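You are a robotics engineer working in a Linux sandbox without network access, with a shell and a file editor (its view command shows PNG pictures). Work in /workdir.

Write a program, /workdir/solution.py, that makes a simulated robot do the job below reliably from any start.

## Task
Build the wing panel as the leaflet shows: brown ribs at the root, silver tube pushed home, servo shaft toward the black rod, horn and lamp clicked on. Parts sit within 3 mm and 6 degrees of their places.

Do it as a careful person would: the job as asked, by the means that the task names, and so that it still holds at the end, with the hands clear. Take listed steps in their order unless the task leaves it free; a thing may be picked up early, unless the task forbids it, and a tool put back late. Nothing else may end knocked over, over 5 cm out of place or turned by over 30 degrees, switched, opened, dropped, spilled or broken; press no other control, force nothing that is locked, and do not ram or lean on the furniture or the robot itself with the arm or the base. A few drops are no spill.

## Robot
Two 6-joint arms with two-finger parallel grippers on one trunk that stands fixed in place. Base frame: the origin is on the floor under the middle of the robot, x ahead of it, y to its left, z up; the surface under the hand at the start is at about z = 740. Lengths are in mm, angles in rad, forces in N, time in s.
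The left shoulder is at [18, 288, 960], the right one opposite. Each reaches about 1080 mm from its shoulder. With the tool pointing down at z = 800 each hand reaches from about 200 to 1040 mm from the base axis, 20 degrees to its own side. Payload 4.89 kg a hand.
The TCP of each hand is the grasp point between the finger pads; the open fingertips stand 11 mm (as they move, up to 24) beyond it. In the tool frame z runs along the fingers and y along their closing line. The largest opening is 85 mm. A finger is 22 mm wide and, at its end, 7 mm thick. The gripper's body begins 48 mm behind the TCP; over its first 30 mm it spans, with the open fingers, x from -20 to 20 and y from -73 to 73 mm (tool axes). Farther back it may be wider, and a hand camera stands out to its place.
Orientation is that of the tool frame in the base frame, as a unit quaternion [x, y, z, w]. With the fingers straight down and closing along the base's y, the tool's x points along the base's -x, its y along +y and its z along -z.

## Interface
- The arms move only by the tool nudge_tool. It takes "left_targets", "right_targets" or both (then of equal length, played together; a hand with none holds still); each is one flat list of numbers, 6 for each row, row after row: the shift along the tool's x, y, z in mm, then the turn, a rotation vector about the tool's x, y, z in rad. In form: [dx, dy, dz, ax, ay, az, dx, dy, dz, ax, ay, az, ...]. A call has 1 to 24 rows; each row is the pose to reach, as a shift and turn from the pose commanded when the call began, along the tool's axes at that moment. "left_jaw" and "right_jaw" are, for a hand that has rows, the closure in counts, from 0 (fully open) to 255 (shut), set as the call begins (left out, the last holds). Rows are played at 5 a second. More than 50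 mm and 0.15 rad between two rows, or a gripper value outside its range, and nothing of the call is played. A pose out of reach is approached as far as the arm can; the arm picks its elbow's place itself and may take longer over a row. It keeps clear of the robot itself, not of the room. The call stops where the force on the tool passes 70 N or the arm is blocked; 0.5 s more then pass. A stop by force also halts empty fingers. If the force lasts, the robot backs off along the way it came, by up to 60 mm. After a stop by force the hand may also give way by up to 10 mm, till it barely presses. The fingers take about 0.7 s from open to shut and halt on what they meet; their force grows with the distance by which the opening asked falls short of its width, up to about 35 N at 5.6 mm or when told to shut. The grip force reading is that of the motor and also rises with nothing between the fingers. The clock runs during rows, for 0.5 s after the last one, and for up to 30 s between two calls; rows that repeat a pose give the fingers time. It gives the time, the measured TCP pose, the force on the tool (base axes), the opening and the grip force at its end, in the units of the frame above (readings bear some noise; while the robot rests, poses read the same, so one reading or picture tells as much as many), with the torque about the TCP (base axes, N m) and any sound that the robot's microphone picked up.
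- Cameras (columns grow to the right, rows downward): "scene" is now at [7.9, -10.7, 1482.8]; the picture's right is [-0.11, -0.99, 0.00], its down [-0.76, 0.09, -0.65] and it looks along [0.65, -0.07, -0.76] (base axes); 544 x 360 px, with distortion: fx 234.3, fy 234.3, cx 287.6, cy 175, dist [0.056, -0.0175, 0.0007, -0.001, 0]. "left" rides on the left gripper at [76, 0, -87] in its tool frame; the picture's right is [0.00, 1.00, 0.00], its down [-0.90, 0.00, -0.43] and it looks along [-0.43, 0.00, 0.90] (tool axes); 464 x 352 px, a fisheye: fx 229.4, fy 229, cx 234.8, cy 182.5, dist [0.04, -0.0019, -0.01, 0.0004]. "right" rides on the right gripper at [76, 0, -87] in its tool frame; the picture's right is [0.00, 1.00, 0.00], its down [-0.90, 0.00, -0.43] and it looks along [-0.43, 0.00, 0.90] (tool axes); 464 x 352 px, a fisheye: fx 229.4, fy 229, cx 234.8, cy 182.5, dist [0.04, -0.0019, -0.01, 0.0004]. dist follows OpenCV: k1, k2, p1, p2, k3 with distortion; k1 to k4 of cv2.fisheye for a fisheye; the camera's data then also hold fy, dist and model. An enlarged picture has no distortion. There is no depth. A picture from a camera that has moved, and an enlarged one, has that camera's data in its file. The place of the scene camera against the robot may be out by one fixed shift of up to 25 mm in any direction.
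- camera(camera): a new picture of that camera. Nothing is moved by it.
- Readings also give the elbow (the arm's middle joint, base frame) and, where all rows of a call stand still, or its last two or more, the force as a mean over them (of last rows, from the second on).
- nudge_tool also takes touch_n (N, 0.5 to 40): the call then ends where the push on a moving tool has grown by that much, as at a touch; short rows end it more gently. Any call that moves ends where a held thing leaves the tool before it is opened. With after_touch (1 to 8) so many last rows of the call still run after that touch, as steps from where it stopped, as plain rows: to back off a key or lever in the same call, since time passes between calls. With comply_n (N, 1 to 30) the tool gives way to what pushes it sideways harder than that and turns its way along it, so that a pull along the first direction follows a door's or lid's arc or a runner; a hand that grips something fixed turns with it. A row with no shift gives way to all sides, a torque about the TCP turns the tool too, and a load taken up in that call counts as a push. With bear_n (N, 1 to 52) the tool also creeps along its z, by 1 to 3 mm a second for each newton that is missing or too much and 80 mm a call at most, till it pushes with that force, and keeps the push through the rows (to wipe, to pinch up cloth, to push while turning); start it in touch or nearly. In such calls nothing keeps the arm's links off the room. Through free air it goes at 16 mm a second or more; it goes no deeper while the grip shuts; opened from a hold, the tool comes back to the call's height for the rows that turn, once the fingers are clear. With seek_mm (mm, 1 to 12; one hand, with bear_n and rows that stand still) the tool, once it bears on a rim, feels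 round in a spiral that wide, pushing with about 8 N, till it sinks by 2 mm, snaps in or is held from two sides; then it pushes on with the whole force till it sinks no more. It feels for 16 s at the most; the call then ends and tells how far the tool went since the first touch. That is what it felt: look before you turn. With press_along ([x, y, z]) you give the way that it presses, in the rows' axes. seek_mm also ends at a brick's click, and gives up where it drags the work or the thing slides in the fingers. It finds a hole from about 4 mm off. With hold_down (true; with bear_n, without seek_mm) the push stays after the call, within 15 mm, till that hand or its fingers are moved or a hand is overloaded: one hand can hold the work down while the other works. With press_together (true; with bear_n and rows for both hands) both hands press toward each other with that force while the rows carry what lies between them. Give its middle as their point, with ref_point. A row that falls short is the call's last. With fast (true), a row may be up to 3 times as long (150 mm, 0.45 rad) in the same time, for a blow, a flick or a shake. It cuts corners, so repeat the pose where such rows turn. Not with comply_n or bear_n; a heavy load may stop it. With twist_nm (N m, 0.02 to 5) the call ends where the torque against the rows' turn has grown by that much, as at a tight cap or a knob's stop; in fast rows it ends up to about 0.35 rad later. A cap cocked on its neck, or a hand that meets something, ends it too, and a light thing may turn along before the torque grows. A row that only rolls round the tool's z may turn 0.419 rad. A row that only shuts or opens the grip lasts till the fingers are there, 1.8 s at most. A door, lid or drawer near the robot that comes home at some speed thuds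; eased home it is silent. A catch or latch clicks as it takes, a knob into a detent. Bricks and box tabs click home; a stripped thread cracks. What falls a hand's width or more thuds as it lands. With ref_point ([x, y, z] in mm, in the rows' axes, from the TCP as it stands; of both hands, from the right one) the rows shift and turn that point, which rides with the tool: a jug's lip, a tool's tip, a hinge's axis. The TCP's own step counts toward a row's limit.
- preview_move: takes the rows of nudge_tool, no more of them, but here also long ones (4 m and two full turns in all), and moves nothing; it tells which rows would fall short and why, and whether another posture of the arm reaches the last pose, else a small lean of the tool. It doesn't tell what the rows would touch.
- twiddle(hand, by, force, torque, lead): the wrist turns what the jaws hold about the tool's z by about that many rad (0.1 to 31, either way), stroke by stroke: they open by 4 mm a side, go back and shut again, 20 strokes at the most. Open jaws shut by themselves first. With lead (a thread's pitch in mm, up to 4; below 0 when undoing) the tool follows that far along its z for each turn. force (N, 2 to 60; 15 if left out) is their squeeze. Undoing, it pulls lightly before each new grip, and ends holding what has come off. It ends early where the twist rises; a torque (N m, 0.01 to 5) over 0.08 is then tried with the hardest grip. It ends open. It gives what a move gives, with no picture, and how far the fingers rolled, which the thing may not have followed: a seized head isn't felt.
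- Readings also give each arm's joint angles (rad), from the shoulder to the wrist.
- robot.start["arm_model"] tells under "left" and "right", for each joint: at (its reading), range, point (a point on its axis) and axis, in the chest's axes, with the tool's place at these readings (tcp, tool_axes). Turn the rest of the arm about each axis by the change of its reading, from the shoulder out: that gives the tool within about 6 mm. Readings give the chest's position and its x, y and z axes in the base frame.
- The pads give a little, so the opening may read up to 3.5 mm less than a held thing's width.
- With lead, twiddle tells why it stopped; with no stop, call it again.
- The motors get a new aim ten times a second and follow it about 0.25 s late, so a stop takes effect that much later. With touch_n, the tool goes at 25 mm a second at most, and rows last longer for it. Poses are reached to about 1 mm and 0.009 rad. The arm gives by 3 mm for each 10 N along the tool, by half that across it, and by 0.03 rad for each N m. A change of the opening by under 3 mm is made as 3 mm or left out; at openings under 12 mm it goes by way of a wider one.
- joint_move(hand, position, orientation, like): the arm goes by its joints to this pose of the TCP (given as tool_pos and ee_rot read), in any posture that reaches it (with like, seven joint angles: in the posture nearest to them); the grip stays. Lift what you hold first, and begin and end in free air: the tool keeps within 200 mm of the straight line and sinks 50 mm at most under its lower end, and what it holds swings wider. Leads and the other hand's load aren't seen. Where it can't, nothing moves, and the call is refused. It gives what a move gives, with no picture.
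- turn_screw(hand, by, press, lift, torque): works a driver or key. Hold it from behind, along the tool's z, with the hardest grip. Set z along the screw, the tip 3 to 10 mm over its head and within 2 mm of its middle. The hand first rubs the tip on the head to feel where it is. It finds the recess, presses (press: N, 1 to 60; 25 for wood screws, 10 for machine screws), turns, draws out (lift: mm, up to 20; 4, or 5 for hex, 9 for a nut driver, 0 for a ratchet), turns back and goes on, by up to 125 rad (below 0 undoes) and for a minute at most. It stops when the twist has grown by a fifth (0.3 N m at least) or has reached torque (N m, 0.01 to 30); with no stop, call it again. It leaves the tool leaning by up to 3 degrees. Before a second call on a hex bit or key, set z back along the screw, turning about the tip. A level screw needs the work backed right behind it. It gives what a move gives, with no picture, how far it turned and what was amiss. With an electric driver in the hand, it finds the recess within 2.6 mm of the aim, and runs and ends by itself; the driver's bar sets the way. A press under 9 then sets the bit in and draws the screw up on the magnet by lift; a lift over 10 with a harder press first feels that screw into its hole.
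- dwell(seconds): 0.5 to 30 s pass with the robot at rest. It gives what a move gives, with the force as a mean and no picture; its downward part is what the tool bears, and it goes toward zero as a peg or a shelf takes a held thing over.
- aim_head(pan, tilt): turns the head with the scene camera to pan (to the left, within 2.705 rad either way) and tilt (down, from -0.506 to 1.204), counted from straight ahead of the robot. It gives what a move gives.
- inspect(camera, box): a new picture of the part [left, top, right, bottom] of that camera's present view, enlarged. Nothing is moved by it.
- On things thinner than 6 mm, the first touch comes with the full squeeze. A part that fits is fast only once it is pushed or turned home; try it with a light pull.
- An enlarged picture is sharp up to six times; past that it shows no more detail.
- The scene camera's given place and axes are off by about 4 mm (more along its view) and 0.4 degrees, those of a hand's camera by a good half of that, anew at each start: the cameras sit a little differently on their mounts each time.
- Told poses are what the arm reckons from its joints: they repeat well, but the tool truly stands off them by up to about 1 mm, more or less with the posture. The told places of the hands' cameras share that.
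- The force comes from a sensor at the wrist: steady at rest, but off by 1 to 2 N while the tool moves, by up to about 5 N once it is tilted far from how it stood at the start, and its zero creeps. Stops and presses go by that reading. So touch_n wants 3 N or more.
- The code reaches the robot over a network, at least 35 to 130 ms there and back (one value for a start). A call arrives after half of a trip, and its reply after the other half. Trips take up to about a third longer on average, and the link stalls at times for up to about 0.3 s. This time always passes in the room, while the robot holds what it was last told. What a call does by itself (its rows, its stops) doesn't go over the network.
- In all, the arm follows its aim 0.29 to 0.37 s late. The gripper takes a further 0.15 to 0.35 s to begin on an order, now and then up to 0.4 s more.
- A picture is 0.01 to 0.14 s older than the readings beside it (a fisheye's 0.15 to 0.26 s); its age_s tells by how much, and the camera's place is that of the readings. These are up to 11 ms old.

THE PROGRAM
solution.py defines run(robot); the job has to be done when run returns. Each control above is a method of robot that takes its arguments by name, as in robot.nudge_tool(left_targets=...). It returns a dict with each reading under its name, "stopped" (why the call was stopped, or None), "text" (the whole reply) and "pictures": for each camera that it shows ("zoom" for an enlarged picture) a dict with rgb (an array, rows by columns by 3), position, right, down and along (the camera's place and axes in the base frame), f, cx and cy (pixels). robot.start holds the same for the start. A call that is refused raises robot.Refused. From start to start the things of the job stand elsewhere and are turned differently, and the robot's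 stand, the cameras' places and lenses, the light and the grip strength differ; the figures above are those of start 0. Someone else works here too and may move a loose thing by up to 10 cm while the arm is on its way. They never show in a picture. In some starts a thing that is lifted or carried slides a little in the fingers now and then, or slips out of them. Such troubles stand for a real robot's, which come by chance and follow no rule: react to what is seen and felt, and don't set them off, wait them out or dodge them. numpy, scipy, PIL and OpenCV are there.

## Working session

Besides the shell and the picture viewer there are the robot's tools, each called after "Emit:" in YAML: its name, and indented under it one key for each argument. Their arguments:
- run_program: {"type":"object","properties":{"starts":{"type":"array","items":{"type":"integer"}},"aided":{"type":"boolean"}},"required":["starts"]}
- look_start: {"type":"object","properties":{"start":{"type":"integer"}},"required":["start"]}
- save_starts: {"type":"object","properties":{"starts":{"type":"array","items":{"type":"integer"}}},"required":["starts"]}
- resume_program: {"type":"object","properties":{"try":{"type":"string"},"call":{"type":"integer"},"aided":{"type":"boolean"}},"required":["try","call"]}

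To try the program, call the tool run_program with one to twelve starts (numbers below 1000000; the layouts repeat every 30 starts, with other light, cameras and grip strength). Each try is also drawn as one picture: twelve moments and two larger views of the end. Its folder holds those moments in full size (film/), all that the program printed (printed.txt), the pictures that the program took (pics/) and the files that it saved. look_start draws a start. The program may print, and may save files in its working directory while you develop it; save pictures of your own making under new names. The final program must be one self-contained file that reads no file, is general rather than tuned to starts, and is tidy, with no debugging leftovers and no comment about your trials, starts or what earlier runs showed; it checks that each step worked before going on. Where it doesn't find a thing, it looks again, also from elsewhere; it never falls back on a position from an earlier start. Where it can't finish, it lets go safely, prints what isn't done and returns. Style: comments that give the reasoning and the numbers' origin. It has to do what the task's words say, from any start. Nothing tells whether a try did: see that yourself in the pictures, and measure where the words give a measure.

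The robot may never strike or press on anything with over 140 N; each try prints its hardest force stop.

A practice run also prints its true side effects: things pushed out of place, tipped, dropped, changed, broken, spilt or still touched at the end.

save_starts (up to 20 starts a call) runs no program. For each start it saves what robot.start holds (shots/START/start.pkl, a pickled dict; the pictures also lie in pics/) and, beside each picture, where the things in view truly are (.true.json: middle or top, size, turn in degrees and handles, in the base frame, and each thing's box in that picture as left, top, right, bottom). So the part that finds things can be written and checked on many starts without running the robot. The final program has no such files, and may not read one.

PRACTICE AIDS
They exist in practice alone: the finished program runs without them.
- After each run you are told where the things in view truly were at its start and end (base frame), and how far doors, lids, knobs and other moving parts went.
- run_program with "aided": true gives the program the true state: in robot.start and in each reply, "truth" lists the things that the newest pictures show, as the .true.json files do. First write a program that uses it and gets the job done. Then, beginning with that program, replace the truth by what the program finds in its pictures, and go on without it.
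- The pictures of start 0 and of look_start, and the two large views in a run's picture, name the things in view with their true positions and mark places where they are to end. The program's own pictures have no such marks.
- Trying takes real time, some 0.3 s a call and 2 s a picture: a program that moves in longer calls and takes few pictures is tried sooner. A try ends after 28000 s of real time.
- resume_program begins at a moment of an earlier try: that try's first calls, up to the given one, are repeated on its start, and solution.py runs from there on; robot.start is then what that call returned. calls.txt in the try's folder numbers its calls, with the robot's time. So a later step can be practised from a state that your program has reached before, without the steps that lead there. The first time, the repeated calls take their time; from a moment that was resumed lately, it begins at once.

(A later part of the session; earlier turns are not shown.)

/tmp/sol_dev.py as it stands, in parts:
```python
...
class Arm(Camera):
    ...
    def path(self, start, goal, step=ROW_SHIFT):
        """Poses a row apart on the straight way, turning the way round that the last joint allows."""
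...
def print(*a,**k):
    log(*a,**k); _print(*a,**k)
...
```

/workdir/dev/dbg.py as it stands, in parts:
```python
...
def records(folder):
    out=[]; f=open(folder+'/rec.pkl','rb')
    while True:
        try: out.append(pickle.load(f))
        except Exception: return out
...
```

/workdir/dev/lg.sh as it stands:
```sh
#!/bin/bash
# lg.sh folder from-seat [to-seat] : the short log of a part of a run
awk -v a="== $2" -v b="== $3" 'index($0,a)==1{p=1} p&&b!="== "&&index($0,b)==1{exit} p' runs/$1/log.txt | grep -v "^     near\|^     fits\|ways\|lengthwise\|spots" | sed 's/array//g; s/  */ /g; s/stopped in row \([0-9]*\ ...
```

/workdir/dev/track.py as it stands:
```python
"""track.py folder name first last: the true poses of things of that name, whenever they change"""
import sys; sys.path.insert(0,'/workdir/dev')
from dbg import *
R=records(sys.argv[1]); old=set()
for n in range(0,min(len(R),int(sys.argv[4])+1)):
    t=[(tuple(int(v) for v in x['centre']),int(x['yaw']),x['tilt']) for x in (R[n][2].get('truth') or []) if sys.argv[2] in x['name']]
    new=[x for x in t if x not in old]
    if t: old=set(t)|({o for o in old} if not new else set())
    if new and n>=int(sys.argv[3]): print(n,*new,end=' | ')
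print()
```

```bash
cd /workdir && python - <<'E'
import sys; sys.path.insert(0,'/workdir/dev')
from dbg import *
R=records('runs/026_start19')
for n in range(1155,1161):
    name,k,r=R[n]; t=r['text'].split('\n')
    print(n,name,len(k.get('left_targets',[]))//6,r.get('stopped'),np.round(r['left_tool_pos']),np.round(r['left_joint angles'],2),np.round(r['left_ee_rot'],2),[l[:300] for l in t if 'short' in l or 'reach' in l or 'row' in l])
print(R[0][2].keys())
E
dev/lg.sh 026_start16 "trailing" | grep -v -E "^ (butt|placed)" | cut -c1-120 | head -34; python dev/track.py runs/026_start16 trailing 610 905 | cut -c1-900
```

```text
1155 joint_move 0 None [552. 349. 846.] [-0.13  0.26  0.    2.12  2.38  1.57 -0.13] [-0.  1.  0. -0.] []
1156 nudge_tool 22 None [492. 316. 825.] [-0.33  0.45  0.    2.73  3.76  1.12  1.97] [ 0.83 -0.44  0.35 -0.04] []
1157 nudge_tool 7 None [482. 310. 821.] [-0.39  0.69  0.    2.79  4.16  1.02  2.37] [ 0.87 -0.26  0.41  0.04] ["left hand out of reach, approached as far as the arm can: row 5 (row 5: the arm would meet the robot's body; short by 3.0 mm and 0.105 rad)"]
1158 nudge_tool 2 None [482. 312. 810.] [-0.4   0.76  0.    2.78  4.22  1.01  2.36] [ 0.87 -0.26  0.41  0.04] ["left hand out of reach, approached as far as the arm can: row 1 (row 1: the arm would meet the robot's body; short by 8.0 mm and 0.0 rad)"]
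1159 nudge_tool 3 None [488. 310. 846.] [-0.33  0.42  0.    2.76  3.84  1.1   2.19] [ 0.85 -0.35  0.38 -0.01] []
1160 joint_move 0 None [488. 310. 846.] [-0.33  0.42  0.    2.76  3.84  1.1   2.19] [ 0.85 -0.35  0.38 -0.01] []
dict_keys(['stopped', 'text', 'clock', 'left_tool_pos', 'left_ee_rot', 'left_wrist_force', 'left_moment', 'left_width', 'left_gripper_force', 'left_joint angles', 'left_elbow', 'right_tool_pos', 'right_ee_rot', 'right_wrist_force', 'right_moment', 'right_width', 'right_gripper_force', 'right_joint angles', 'right_elbow', 'chest position', 'chest axes', 'head pan, tilt', 'truth', 'pictures'])
== trailing edge call 600 t 759.3
 sight [-2.01 -0.32 0.11 0.02 0.05 -0.04] 0.58
 grasp left [-44.5 0. 2.] dir [0. 0. -1.] w 25.3 lean 0.0 roll -0.07 cost 0.0 call 611
 closed 25.2 miss [-0.27 -0.19 -0.61 -0.2 -0.15 0.2] force [0.7, 0.0, 0.7]
 INJECT
 DROP at [24.97 253.18 87.47 0.27 0.05 13.84] width 0.0 call 620
trailing edge: the trailing edge slipped out of the fingers
 discover [43. 248. 15.] 0.74 (([61.41, 251.46, 19.37]), ([-0.97, -0.25, 0.]), ([-0.05, 0.2 , 0.98])) call 642
 sight [-0.49 -0.75 0.21 0.02 -0.06 -0.01] 0.6
 grasp left [-44.5 0. 2.] dir [0. 0. -1.] w 25.3 lean 0.2 roll -0.15 cost 0.8 call 653
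 closed 25.2 miss [0.39 -0.32 0.19 -0.18 -0.1 0.04] force [0.4, 0.0, 1.2]
 held [1.7 -0.27 1.65 -6.78 -0.04 -0.23] 0.71 call 664
 held [-0.25 -0.18 -0.06 -0.05 0.01 -0.12] 0.7 call 667
 feel [0. 0.] [0.23 0.2 5.3 -0.16 0.07 -0.02] [1.1, 0.8, 1.5] stop
 held [0.02 0.2 -0.17 -0.02 0.03 0.17] 0.73 call 673
 held [-0.11 0.12 -0.24 -0.03 0.08 0.07] 0.69 call 676
 feel [1. 0.] [-0.36 0.02 4.99 -0.04 0.2 -0.03] [0.6, -0.1, 1.3] stop
 feel [2. 0.] [-0.19 0.95 5.03 0.04 0.28 -0.02] [0.5, -0.1, 1.6] stop
 feel [0. 0.] [0.04 -0.3 5.11 0.12 0.19 0.13] [1.5, 0.2, 1.4] stop
 feel [1. 1.] [-1.26 0.21 4.99 0.12 0.21 -0.11] [0.0, -0.4, 1.6] stop
 feel [1. -1.] [0.84 0.41 5.09 0.12 0.21 -0.11] [1.1, 0.6, 1.2] stop
 feel [3. 0.] [0.51 1.56 5.12 -0.13 0.28 0.06] [-2.7, -0.4, 1.9] stop
 feel [-1. 0.] [-0.41 -0.5 4.78 0.44 0.36 -0.02] [1.5, 0.1, 0.7] stop
 held [-0.12 -0.05 0.26 -0.04 -0.18 -0.02] 0.73 call 694
 held [-0.03 0.05 -0.01 -0.04 -0.02 0.03] 0.69 call 697
 feel [0. 0.] [-0.41 0.07 5.24 -0.29 0.16 0.07] [0.5, 0.1, 1.3] stop
 feel [1. 0.] [-0.58 0.69 5.21 -0.21 0.08 0.07] [0.3, 0.2, 1.5] stop
 feel [-1. 0.] [-0.18 -0.31 5.11 -0.21 0.08 0.07] [1.2, 0.0, 1.6] stop
 feel [0. 1.] [-1.18 -0.31 5.11 -0.21 0.08 0.07] [0.9, -0.4, 1.7] stop
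 feel [0. -1.] [0.72 -0.1 5.11 -0.21 0.08 0.07] [0.9, 0.5, 1.0] stop
 feel [2. 0.] [-0.39 1.59 5.11 -0.21 0.08 0.07] [0.8, -0.1, 1.3] stop
 feel [-2. 0.] [0.02 -0.47 4.94 0.29 0.07 0.15] [3.9, 0.1, 0.7] stop
trailing edge: the trailing edge does not go home
 lay down [189.91 -170. 7.47 0. 0. 90.01] call 713
613 ((660, 468, 756), 14, 5) | 615 ((660, 468, 781), 14, 5) | 616 ((659, 467, 830), 14, 5) | 618 ((630, 466, 758), 15, 2) | 655 ((630, 466, 758), 14, 2) | 657 ((630, 466, 783), 14, 2) | 658 ((630, 465, 830), 14, 2) | 660 ((689, 56, 830), 90, 14) | 661 ((689, 56, 807), 90, 14) | 662 ((690, 56, 801), 90, 14) | 665 ((690, 58, 784), 90, 7) | 668 ((690, 58, 779), 90, 7) | 669 ((691, 58, 775), 90, 7) | 670 ((691, 58, 798), 90, 7) | 674 ((690, 59, 783), 90, 7) | 677 ((689, 58, 779), 90, 7) | 678 ((690, 59, 775), 90, 7) | 679 ((691, 59, 775), 90, 7) | 681 ((690, 59, 775), 90, 7) | 683 ((691, 60, 775), 90, 7) | 684 ((690, 60, 775), 90, 7) | 685 ((691, 58, 775), 90, 7) | 687 ((692, 58, 775), 90, 7) | 689 ((690, 59, 775), 90, 7) | 691 ((690, 59, 798), 90, 7) | 695 ((690, 59, 784), 90, 7) | 698 ((690, 59, 780), 90, 7) | 699 ((690, 59, 775), 90, 7) | 700 ((691, 59, 775), 90, 7) | 702 ((690, 58, 775),
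```

```bash
cd /workdir; wc -l dev/src/*; cat dev/build.sh; cat dev/src/10_geometry.py dev/src/20_models.py
```

```text
   208 dev/src/10_geometry.py
   296 dev/src/20_models.py
   486 dev/src/30_vision.py
   272 dev/src/40_robot.py
   296 dev/src/50_job.py
   228 dev/src/55_plan.py
   464 dev/src/60_build.py
  2250 total
#!/bin/bash
# [FAULTS="{...}"] build.sh [final | state-file]
cd /workdir
if [ "$1" = final ]; then cat dev/src/[0-9]*.py | grep -v '#DEV$' > solution.py; else cat dev/src/[0-9]*.py dev/hooks.py > solution.py
  if [ -n "$FAULTS" ]; then echo "_FAULTS.update($FAULTS)" >> solution.py; fi
  if [ -n "$1" ]; then python -c "
import sys,zlib,base64,re
f=sys.argv[1]; print('_STATE=%r; _OFFSET[0]=%s'%(base64.b64encode(zlib.compress(open(f,'rb').read())).decode(),re.findall(r'state_(\d+)',f)[0]))" $1 >> solution.py; fi
fi
python -c "import ast;ast.parse(open('/workdir/solution.py').read())"
"""Builds the wing panel on its jig, in the order of the leaflet.

Every thing is a small model made of convex solids, whose edges are fitted to the cameras' pictures.
Places are given in the jig's frame: the origin is on the table, under the crossing of the root rib and
the main spar; x runs to the trailing edge, y from tip to root, z up. Lengths are in mm, angles in rad.
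"""
import heapq
import math
from collections import namedtuple
from dataclasses import dataclass, replace
from functools import cached_property, lru_cache
from itertools import islice, product

import cv2
import numpy as np
from numpy.linalg import inv, norm
from scipy import ndimage
from scipy.optimize import least_squares
from scipy.spatial import ConvexHull
from scipy.spatial.transform import Rotation

# ---------------------------------------------------------------------------------------------- geometry

UP = np.array([0.0, 0.0, 1.0])


def twist(v):
    """The pose (or poses) given by a shift and a rotation vector, six numbers each."""
    v = np.asarray(v, float)
    pose = np.zeros(v.shape[:-1] + (4, 4))
    pose[..., :3, :3] = Rotation.from_rotvec(v[..., 3:]).as_matrix()
    pose[..., :3, 3] = v[..., :3]
    pose[..., 3, 3] = 1
    return pose


def untwist(pose):
    return np.r_[pose[:3, 3], Rotation.from_matrix(pose[:3, :3]).as_rotvec()]


def frame(x=0.0, y=0.0, z=0.0, yaw=0.0):
    return twist([x, y, z, 0, 0, yaw])


def turn(x=0.0, y=0.0, z=0.0):
    return twist([0, 0, 0, x, y, z])


def shifted(pose, way):
    return frame(*way) @ pose


def raised(pose, height):
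    return frame(z=height) @ pose


def pivoted(pose, pivot, rotation):
    """The pose after a turn, given as a rotation vector, about a fixed point."""
    return twist([*pivot, *rotation]) @ frame(*-pivot) @ pose


def arc(start, end):
    """The rotation vector that takes one direction to another by the shortest way."""
    axis = np.cross(start, end) + (1e-9, 0, 0)
    return unit(axis) * math.atan2(norm(axis), start @ end)


def slant(pose):
    """How far the pose's z is from upright."""
    return math.acos(np.clip(pose[2, 2], -1, 1))


def carry(pose, points):
    return np.asarray(points, float) @ np.swapaxes(pose[..., :3, :3], -1, -2) + (
        pose[:3, 3] if pose.ndim == 2 else pose[:, None, :3, 3])


def unit(v):
    return v / (norm(v, axis=-1, keepdims=True) + 1e-15)


def wrap(angle):
    return (angle + math.pi) % math.tau - math.pi


def box(xs, ys, zs):
    return np.array([(x, y, z) for x in xs for y in ys for z in zs], float)


def prism_x(outline, xs):
    return np.array([(x, y, z) for x in xs for y, z in outline], float)


def prism_y(outline, ys):
    return np.array([(x, y, z) for y in ys for x, z in outline], float)


def lathe(rings, x=0.0, y=0.0, sides=24):
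    """A solid of revolution about an upright axis; rings are (radius, height)."""
    a = np.arange(sides) * math.tau / sides
    return np.vstack([np.c_[x + r * np.cos(a), y + r * np.sin(a), np.full(sides, z)] for r, z in rings])


def dowel(rings, height):
    """A solid of revolution that lies along x at that height."""
    return lathe(rings)[:, (2, 0, 1)] + height * UP


class Shape:
    """A union of convex solids, each given by its corners, with sample points along its outer edges.

    A white spot is a point that shows white whatever the colour of the rest. The look is the shape whose edges
    a picture shows, where that is not the shape itself."""

    def __init__(self, solids, spacing=2.0, white_spot=None, look=None):
        self.solids, self.white_spot, self.look = solids, white_spot, look or self
        self.corners = np.vstack(solids)
        self.planes = []
        rows = []
        for corners in solids:
            hull = ConvexHull(corners)
            normals = hull.equations[:, :3]
            self.planes.append(np.unique(hull.equations.round(5), axis=0))
            for a, others in enumerate(hull.neighbors):
                for k, b in enumerate(others):
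                    if b > a and normals[a] @ normals[b] < 0.9999:
                        p, q = corners[np.delete(hull.simplices[a], k)]
                        length = norm(q - p)
                        count = max(1, int(length / spacing))
                        # Short edges weigh more per mm: they alone fix a long part lengthwise.
                        weight = length / count / math.sqrt(max(length, 6.0))
                        rows += [np.r_[p + t * (q - p), (q - p) / length, normals[a], normals[b], weight]
                                 for t in (np.arange(count) + 0.5) / count]
        rows = np.array(rows)
        points, a, b = rows[:, :3], rows[:, 6:9], rows[:, 9:12]
        # An edge is a mere seam where one of its faces runs on into another solid.
        seam = (self.distance(points + 0.1 * a - 0.03 * b) < 0) | (self.distance(points + 0.1 * b - 0.03 * a) < 0)
        self.points, self.along, self.face_a, self.face_b = np.hsplit(rows[~seam, :12], 4)
        self.weight = rows[~seam, 12]
        self.low, self.high = self.corners.min(0), self.corners.max(0)
        self.middle = (self.low + self.high) / 2
        self.radius = norm(self.corners - self.middle, axis=1).max()
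        self.slender = self.high[0] - self.low[0] > 10 * (self.high - self.low)[1:].max()

    @cached_property
    def skin(self):
        """Points strewn evenly over the surface, and their normals, each as long as the area that it stands for."""
        hulls = [ConvexHull(corners) for corners in self.solids]
        triangles = np.vstack([hull.points[hull.simplices] for hull in hulls])
        areas = norm(np.cross(*(triangles[:, k] - triangles[:, 0] for k in (1, 2))), axis=1) / 2
        count = 360
        drawn = np.searchsorted(np.cumsum(areas), (np.arange(count) + 0.5) / count * areas.sum())
        points = np.einsum('nk,nkd->nd', np.random.default_rng(0).dirichlet((1, 1, 1), count), triangles[drawn])
        normals = np.vstack([hull.equations[:, :3] for hull in hulls])[drawn]
        outer = self.distance(points + 0.05 * normals) > 0
        return points[outer], normals[outer] * areas.sum() / count

    @cached_property
    def drawn_out(self):
        """The look of a slender shape, run on past both of its ends."""
        return Shape([solid * (2, 1, 1) for solid in self.look.solids], 1.5)

    @cached_property
    def balance(self):
        """The centre of weight, and the facets that the shape can lie on."""
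        volumes = [ConvexHull(corners).volume for corners in self.solids]
        centre = np.average([(corners.min(0) + corners.max(0)) / 2 for corners in self.solids], 0, volumes)
        return centre, ConvexHull(self.corners).equations

    def settle(self, pose):
        """The pose in which the shape comes to rest on the table: it tips onto the facet under its weight."""
        centre, facets = self.balance
        for _ in range(12):
            depths = -(facets @ (*centre, 1)) / np.maximum(facets[:, :3] @ -pose[2, :3], 1e-6)
            pose = pivoted(pose, carry(pose, centre), arc(pose[:3, :3] @ facets[depths.argmin(), :3], -UP))
        return raised(pose, -self.bottom(pose))

    def bottom(self, pose):
        return carry(pose, self.corners)[:, 2].min()

    def top(self, pose):
        return carry(pose, self.corners)[:, 2].max()

    def distance(self, points):
        """A lower bound on each point's distance from the shape; below zero inside it."""
        return np.min([(points @ p[:, :3].T + p[:, 3]).max(1) for p in self.planes], axis=0)

    def gap(self, other, pose, enough):
        """The room between this shape and another one that has that pose in its frame, up to enough."""
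        room = enough
        if norm(carry(pose, other.middle) - self.middle) < self.radius + other.radius + enough:
            for shape, points in ((self, carry(pose, other.points)), (other, carry(inv(pose), self.points))):
                points = points[((points > shape.low - room) & (points < shape.high + room)).all(1)]
                if len(points):
                    room = min(room, shape.distance(points).min())
        return room

    def hides(self, points, eye, margin):
        """Which points the shape, grown by the margin, hides from the eye."""
        hidden = np.zeros(len(points), bool)
        for p in self.planes:
            near = points @ p[:, :3].T + p[:, 3] - margin
            far = p[:, :3] @ eye + p[:, 3] - margin
            cut = near / np.where(near == far, 1e-9, near - far)
            enter = np.where(near > 0, np.where(far > 0, 2, cut), 0).max(1)
            leave = np.where((near <= 0) & (far > 0), cut, 1).min(1)
            hidden |= enter < leave
        return hidden


# ------------------------------------------------------------------------------------------------ models
# All sizes were measured on close pictures of the kit; the places come from the leaflet's view from above.
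# A part's frame has x along its length, y across it (the way the fingers close) and z up.

TABLE = 740.0                                   # height of the table in the base frame
SLOTS = (0, -45, -90, -135, -180, -250, -290)   # y of the rib slots, from the root
TIP_SLOT = -337
SADDLES = (-22, -158, -310)                     # y of the spar saddles and of the trailing edge's rests
BED = 30.0                                      # height of the combs, saddles and rests


def jig_solids():
    def post(middle, inner, outer, foot, top):
        side = math.copysign(1, inner)
        return [(middle + inner, foot), (middle + outer, foot), (middle + outer, top),
                (middle + inner + 1.4 * side, top), (middle + inner, top - 2.6)]

    solids = [box((-66, 144), (-372, 35), (0, 11.1)), prism_x(post(0, 12, 18, 11.1, 37.3), (-8, 8))]
    for xs in ((-26, -14), (74, 86)):
        solids.append(box(xs, (-354.3, 16), (11.1, BED)))
        for side in (1, -1):
            solids += [prism_x(post(y, 2.3 * side, 8.4 * side, BED, 39.4), xs) for y in SLOTS]
            solids.append(prism_x(post(TIP_SLOT, 11.35 * side, 17.3 * side, BED, 39.4), xs))
    for y in SADDLES:
        ys = (y - 6, y + 6)
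        solids += [box((-12, 12), ys, (11.1, BED)), box((108, 142), ys, (11.1, BED)),
                   prism_y(post(0, 135.3, 142, BED, 36.3), ys)]
        solids += [prism_y(post(0, 5.25 * side, 12 * side, BED, 36), ys) for side in (1, -1)]
    return solids


# The aerofoil of ribs and tip as (distance from the nose, height), and its notches as (from, to, floor).
FOIL_TOP = ((0, 9.2), (1.8, 13), (5, 16.6), (9.4, 19.4), (18.5, 22.9), (25, 25), (40, 27.3), (53.5, 28),
            (66.5, 28), (80, 27), (95, 25), (113.4, 21.3), (126.5, 18.7), (170, 6.4))
FOIL_BOTTOM = ((0, 9.2), (1.8, 5.7), (6, 3.2), (14, 1.2), (25, 0.3), (40, 0), (170, 0))
NOTCHES = ((10.7, 17.3, 15.2), (54.7, 65.3, 22), (114.7, 125.3, 14.3))
CHAMFER = 1.2


def foil_slice(start, end, floor=None, roof=None):
    """The outline of the aerofoil between two distances from the nose, with x from mid-chord."""
    stops = sorted({start, end, *(c for c, _ in FOIL_TOP + FOIL_BOTTOM if start < c < end)})
    lower = [(c - 85, np.interp(c, *zip(*FOIL_BOTTOM)) if roof is None else roof) for c in stops]
    if floor is not None:
        return lower + [(start - 85, floor), (end - 85, floor)]
    inner = (start + CHAMFER * (start > 0), end - CHAMFER * (end < 170))
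    tops = [*inner, *(c for c in stops if inner[0] < c < inner[1])]
    return (lower + [(c - 85, np.interp(c, *zip(*FOIL_TOP))) for c in tops]
            + [(c - 85, np.interp(c, *zip(*FOIL_TOP)) - 2) for c in (start, end) if 0 < c < 170])


def foil_solids(ys):
    bounds = [0, *(c for notch in NOTCHES for c in notch[:2]), 170]
    outlines = [foil_slice(start, end) for start, end in zip(bounds[::2], bounds[1::2])]
    # The main spar's notch has a twin from below, for the lower spar.
    outlines += [foil_slice(*notch, roof=6.2 if notch is NOTCHES[1] else None) for notch in NOTCHES]
    return [prism_y(outline, ys) for outline in outlines]


def tip_solids():
    whole = np.array(foil_slice(0, 170))
    outer = np.vstack([prism_y(whole, (-3.2,)), prism_y(whole * (1, 0.86), (-11,))])
    return foil_solids((-3.2, 11)) + [outer, lathe(((7.3, 22), (7.3, 28.1)), -0.8, 2),
                                      lathe(((1.9, 28.1), (1.9, 32.5), (1.1, 34.2)), -0.8, 2, 12)]


def mount_solids():
    def wall(inner, outer, side):
        """In section, with the chamfer that leads the servo in."""
        return np.array([(inner, 0), (outer, 0), (outer, 12.4), (inner + 1.7, 12.4), (inner, 10.3)]) * (side, 1)

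    solids = [box((-33, -21.1), (-11.6, 11.6), (12.4, 14.7)), box((24.4, 33), (-11.6, 11.6), (4.7, 7.1))]
    for side in (1, -1):
        solids += [box((19.4 * side, 24.4 * side), (-11.6, 11.6), (0, 12.4)),
                   prism_x(wall(7.2, 11.6, side), (-19.4, 19.4)), prism_y(wall(14.4, 19.4, side), (-7.2, 7.2))]
    return solids


SHAFT = -7.15   # x of the shaft on the servo
JIG = Shape(jig_solids(), 3.0)
COMBS = Shape(JIG.solids[1:], 3.0)   # the jig's blue parts
SPAR = Shape([box((-175, 175), (-5, 5), (0, 6))])
RIB = Shape(foil_solids((-2, 2)), 1.3)
TIP = Shape(tip_solids())
WEDGE = twist([0, 0, 2.07, -0.086, 0, 0])   # the middle plane of the trailing edge when that lies on a face
STRIP = Shape([carry(WEDGE, prism_x(((-12.5, -3.15), (12.5, -1), (12.5, 1), (-12.5, 3.15)), (-168, 168)))])
ROD = Shape([dowel(((3, -175), (3, 175)), 3)], 3.0)
# The tube's flanks mirror what lies under it, so only its upper part stands out.
GLEAM = Shape([dowel(((1.8, -92.5), (3, -89.2), (3, 89.2), (1.8, 92.5)), 5)])
TUBE = Shape([dowel(((2.5, -92.5), (4, -89.2), (4, 89.2), (2.5, 92.5)), 4)], look=GLEAM)
MOUNT = Shape(mount_solids(), 1.5)
SERVO = Shape([box((-14, 14), (-6.65, 6.65), (0, 25.6)), box((-19.4, 19.4), (-6.65, 6.65), (18.6, 20.3)),
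               lathe(((6.44, 25.6), (6.44, 29.6)), SHAFT), lathe(((2.6, 25.6), (2.6, 28.9)), 1.3, 0, 16),
               lathe(((2.44, 29.6), (2.44, 33.2), (1.7, 34.4)), SHAFT, 0, 16)], 1.0, (SHAFT, 0, 33))
HORN = Shape([lathe(((5.5, 0), (5.5, 9))), box((4, 22), (-3, 3), (6.9, 8.9))], 1.0)
LAMP = Shape([lathe(((6.5, 0), (6.5, 10), (5.3, 12.5), (3.2, 15), (1, 16)))], 1.0)

# What the parts come in, and the leaflet, which leans back by 30 degrees from its foot at x = 0.
RACK_BASE = box((-57, 66), (-105, 105), (0, 5))
RACK_SLOTS = [frame(0, y, 5) for y in range(90, -91, -30)]
RACK = Shape([RACK_BASE] + [carry(slot, box((x - 6, x + 6), (2.8 * side, 6.7 * side), (0, 6)))
                            for slot, x, side in product(RACK_SLOTS, (-45, 55), (1, -1))], 3.0)
FULL_RACK = Shape([RACK_BASE] + [carry(slot, solid) for slot in RACK_SLOTS for solid in RIB.solids], 3.0)
SPAR_TRAY = Shape([box((-104, 104), (-50, 50), (0, 4))]
                  + [box((x - 4, x + 4), (-50, 50), (4, 18)) for x in (-100, 100)], 4.0)
LONG_TRAY = Shape([box((-74, 74), (-52, 60), (0, 4))]
                  + [box((x - 5, x + 5), (-52, 60), (4, 18)) for x in (-69, 69)], 4.0)
TRAY_HEIGHT = 14.0
LEAFLET = Shape([prism_y(((0, 2), (150, 262), (200, 0), (3, 0)), (-212, 212))], 6.0)
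LEAFLET_FOOT = Shape([box((0, 50), (-212, 212), (0, 2))], 6.0)


# ------------------------------------------------------------------------------------------------- grips

DOWN = np.diag([-1.0, 1.0, -1.0, 1.0])      # the tool with its fingers down, closing along y, its camera toward -x
PAD = 11.0                                  # half the width of a finger
ACROSS, LENGTHWISE, EDGEWISE = np.eye(4), frame(yaw=math.pi / 2), turn(x=math.pi / 2)   # closing along y, x, z


def fingertip(width):
    """How far the fingers reach beyond the TCP at that opening; they swing on 57 mm links."""
    return math.sqrt(57 ** 2 - (width / 2 - 6.3) ** 2) - 32.8


# The joints at the forearm's end fit into a ball of 70 mm radius.
FOREARM_END = Shape([lathe(((30, -70), (70, -30), (70, 30), (30, 70)), sides=8)], 10.0)


@lru_cache(None)
def gripper(width, whole=True):
    """The gripper at that opening, in the tool's frame: body, palm and fingers; whole, with camera and wrist."""
    half, tip = width / 2, fingertip(width)
    solids = [box((-38, 38), (-42, 42), (-150, -70)), box((-20, 20), (-30, 30), (-70, -48))]
    solids += [box((38, 98), (-24, 24), (-125, -72)), lathe(((60, -150), (60, -300)), sides=8)] * whole
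    for side in (1, -1):
        link = ((half + 7.5, tip - 6), (half + 16.5, tip - 16), (half + 20, tip - 40), (half + 7.5, tip - 40))
        knuckle = ((half + 2, tip - 38), (half + 24, tip - 38), (max(half + 31, 58), -62), (max(half + 31, 58), -78),
                   (8, -78))
        solids += [box((-PAD, PAD), (half * side, (half + 7.5) * side), (tip - 38, tip)),
                   prism_x(np.array(link) * (side, 1), (-8, 8)), prism_x(np.array(knuckle) * (side, 1), (-20, 20))]
    return Shape(solids, 4.0)


@dataclass(frozen=True, eq=False)
class Grip:
    tool: np.ndarray        # the tool's pose in the part's frame
    contact: np.ndarray     # the place between the pads, in the tool's frame; the part can pivot about its y
    width: float
    cost: float             # about 1 for each thing that makes the grip less sure
    fitting: bool           # whether the part can go into the wing with it


def grips(shape, closing, places, leans, depths, fitting=False, offsets=(0,), camera_sides=(0, math.pi), doubt=0.0):
    """Grips on the places (x, z) of a shape, the first place being the best.

    The tool leans about the closing line, and the place lies so deep between the pads and so far off their middle."""
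    found = []
    for (rank, (x, z)), lean, side, depth, offset in product(enumerate(places), leans, camera_sides, depths, offsets):
        contact = frame(x, 0, z) @ closing
        tips = contact @ turn(y=lean) @ frame(yaw=side) @ DOWN @ frame(offset, 0, depth)
        points = carry(inv(tips), np.vstack([shape.points, shape.skin[0]]))
        between = points[(abs(points[:, 0]) < PAD) & (points[:, 2] < 0) & (points[:, 2] > -38), 1]
        width = np.ptp(between)
        tool = tips @ frame(0, between.min() + width / 2, -fingertip(width))
        cost = doubt + 0.3 * rank + 3 * (1 / depth - 1 / depths[0]) + abs(offset) / 6
        found.append(Grip(tool, inv(tool) @ contact, width, cost, fitting))
    return found


@dataclass(frozen=True, eq=False)
class Release:
    pose: np.ndarray        # of the part as it is let go, over the origin
    rest: float             # the slant at which it comes to lie
    topple: float           # the angle by which it tips till then
    cost: float


@dataclass(frozen=True, eq=False)
class Kind:
    """What there is to know about one sort of part."""
    name: str
    shape: Shape
    colour: str
    shelf: float                        # the height at which it is laid out
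    grips: list
    likenesses: tuple = (np.eye(4),)    # turns after which it is the same part
    axis: tuple = None                  # a point and the direction of the line that it is round about

    @property
    def fitting_grips(self):
        return [grip for grip in self.grips if grip.fitting]

    @cached_property
    def releases(self):
        """The ways to let the part go on the table; the more upright it ends and the less it topples, the better.

        A small part can be let go tilted, if it would tip onto the same side from 0.17 rad more or less."""
        shape, found = self.shape, []
        if shape.radius > 50:
            poses = [np.eye(4), *(shape.settle(turn(x=angle)) for angle in (math.pi / 2, -math.pi / 2))]
        else:
            poses = [turn(*axis * angle) for axis, angle in product(np.eye(3)[:2], FINELY_ROUND)
                     if np.ptp([slant(shape.settle(turn(*axis * (angle + off)))) for off in (-0.17, 0, 0.17)]) < 0.2]
        for pose in poses:
            rest = shape.settle(pose)
            topple = norm(arc(pose[2, :3], rest[2, :3]))
            pose = shifted(pose, -np.r_[carry(pose, shape.middle)[:2], shape.bottom(pose)])
            found += [Release(pose @ likeness, round(slant(rest), 1), topple, 3 * slant(rest) + 6 * topple)
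                      for likeness in self.likenesses]
        return found

    def plain(self, pose):
        """Of the poses that look the same, the most upright; a round part is turned till its y is level."""
        if self.axis:
            point, direction = carry(pose, self.axis[0]), pose[:3, :3] @ self.axis[1]
            level = np.cross(UP, direction)
            if norm(level) > 0.1:
                pose = pivoted(pose, point, direction * math.atan2(np.cross(pose[:3, 1], level) @ direction,
                                                                   pose[:3, 1] @ level))
        return min((pose @ likeness for likeness in self.likenesses), key=lambda pose: round(slant(pose), 3))


def at(xs, z):
    return [(x, z) for x in xs]


def rolled(angle, z):
    return frame(z=z) @ turn(x=angle) @ frame(z=-z)


# With its fitting grips a part is taken as it is laid out. The others set it right after a fall: a long part is
# handed to the other hand, and a small one turns by a quarter as the tool swings from one side to the other.
STEEP = (0, -0.2, 0.2, -0.4, 0.4)
EITHER_FACE = (0, -0.35, 0.35, math.pi, math.pi - 0.35, math.pi + 0.35)
FINELY_ROUND = np.arange(48) * math.tau / 48
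ALL_ROUND = FINELY_ROUND[::2]
CORNERS = (0, -5, 5, -8.5, 8.5)     # close to the table, a leaning tool gets at a small part only with a corner
END_FOR_END = (np.eye(4), frame(yaw=math.pi))
GAPS = (6.5, 51.5, -51)             # where the fingers on a long part pass between ribs, saddles and rests
ANYWHERE = (0, 30, -30, 60, -60, 90, -90, 120, -120, 150, -150)


def foil_grips(shape, z, depths):
    """By the faces, or by top and bottom, preferably where those run nearly parallel."""
    return (grips(shape, ACROSS, at((0, -10, 10, 25, -30, 40, -48), z), STEEP, (9, 5), True)
            + grips(shape, ACROSS, at((-25, 0, 25, -50, 50), 10), (-0.7, 0.7, *EITHER_FACE[3:]), (7, 1))
            + grips(shape, EDGEWISE, at((-25, -10, -42, 12, 42, -58, 58), 10), EITHER_FACE, depths))


def small_grips(shape, z, lengthwise_z, skews=(0,)):
    """From all round, with either closing line that lets the part turn upright; the third gets it out of a corner."""
    found = grips(shape, ACROSS, [(0, z)], FINELY_ROUND, (5, 2.7), offsets=CORNERS)
    for skew in skews:
        found += grips(shape, frame(yaw=skew) @ LENGTHWISE, [(0, lengthwise_z)], ALL_ROUND, (5, 2.7), offsets=CORNERS)
    return found + grips(shape, EDGEWISE, [(0, shape.middle[2])], ALL_ROUND, (5, 2.7, 1), offsets=CORNERS[:3], doubt=1)


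SPRUCE_SPAR = Kind('spar', SPAR, 'spruce', TRAY_HEIGHT,
                   grips(SPAR, ACROSS, at(GAPS, 3), STEEP, (4.5, 2.5, 1.2), True)
                   + grips(SPAR, ACROSS, at(ANYWHERE, 3), (0, -0.6, 0.6), (4.5, 2))
                   + grips(SPAR, EDGEWISE, at(ANYWHERE, 3), (0,), (6, 3.5)),
                   tuple(end @ rolled(angle, 3) for angle in (0, math.pi) for end in END_FOR_END))
BROWN_RIB = Kind('brown rib', RIB, 'brown', 5.0, foil_grips(RIB, 19, (7, 3, 1.2)))
BALSA_RIB = replace(BROWN_RIB, name='balsa rib', colour='balsa')
WING_TIP = Kind('wing tip', TIP, 'white', 0.0, foil_grips(TIP, 17, (8, 3)))
EDGE_STRIP = Kind('trailing edge', STRIP, 'balsa', TRAY_HEIGHT,
                  grips(STRIP, ACROSS, at((-44.5, 46, -20, 20), 2), STEEP, (4, 1.4), True)
                  + grips(STRIP, ACROSS, at(ANYWHERE, 2), (0, -0.6, 0.6), (4, 1.4))
                  + grips(STRIP, EDGEWISE, at(ANYWHERE, 2), (0, math.pi), (8,)),
                  (np.eye(4), WEDGE @ turn(y=math.pi) @ inv(WEDGE)))
CARBON_ROD = Kind('black rod', ROD, 'black', TRAY_HEIGHT,
                  grips(ROD, ACROSS, at(GAPS, 3), STEEP, (4, 2.2), True)
                  + grips(ROD, ACROSS, at(ANYWHERE, 3), (0, -0.6, 0.6), (4, 2.2)),
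                  END_FOR_END, ((0, 0, 3), (1, 0, 0)))
# The tube is taken by the end that stays outside the wing: best with the tool leaning back so far that the hand's
# camera sees the other end and the hole that it has to enter, else upright.
SILVER_TUBE = Kind('silver tube', TUBE, 'silver', TRAY_HEIGHT,
                   grips(TUBE, ACROSS, at((82, 85), 4), (0.8,), (5,), True, camera_sides=(0,))
                   + grips(TUBE, ACROSS, at((85, 88), 4), (0, 0.2), (5, 3), True, camera_sides=(0,), doubt=5)
                   + grips(TUBE, ACROSS, at(ANYWHERE[:5], 4), (0, -0.6, 0.6), (5, 3)),
                   END_FOR_END, (GLEAM.middle, (1, 0, 0)))
SERVO_MOUNT = Kind('servo mount', MOUNT, 'orange', 0.0,
                   grips(MOUNT, ACROSS, at((0, -8, 8), 9), STEEP, (6,), True) + small_grips(MOUNT, 7, 10))
# The servo is taken above the mount's rim.
AILERON_SERVO = Kind('servo', SERVO, 'grey', 0.0,
                     grips(SERVO, ACROSS, at((-3, -7, 3), 25), STEEP, (3.5,), True) + small_grips(SERVO, 19.5, 19.5))
# On its side, the horn lies askew by 0.11 rad, since its lever is narrower than its hub.
SERVO_HORN = Kind('horn', HORN, 'white', 0.0,
                  grips(HORN, ACROSS, at((0,), 4.5), STEEP, (2.7,), True, (0, -4, 4, -7, 7))
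                  + small_grips(HORN, 4.5, 7.9, (-0.11, 0.11)))
RED_LAMP = Kind('lamp', LAMP, 'red', 0.0,
                grips(LAMP, ACROSS, at((0,), 5), STEEP, (3,), True, (0, -5, 5))
                + grips(LAMP, ACROSS, at((0,), 6), ALL_ROUND, (2.7, 1.5), offsets=CORNERS),
                tuple(frame(yaw=angle) for angle in ALL_ROUND[::2]), ((0, 0, 0), (0, 0, 1)))
```

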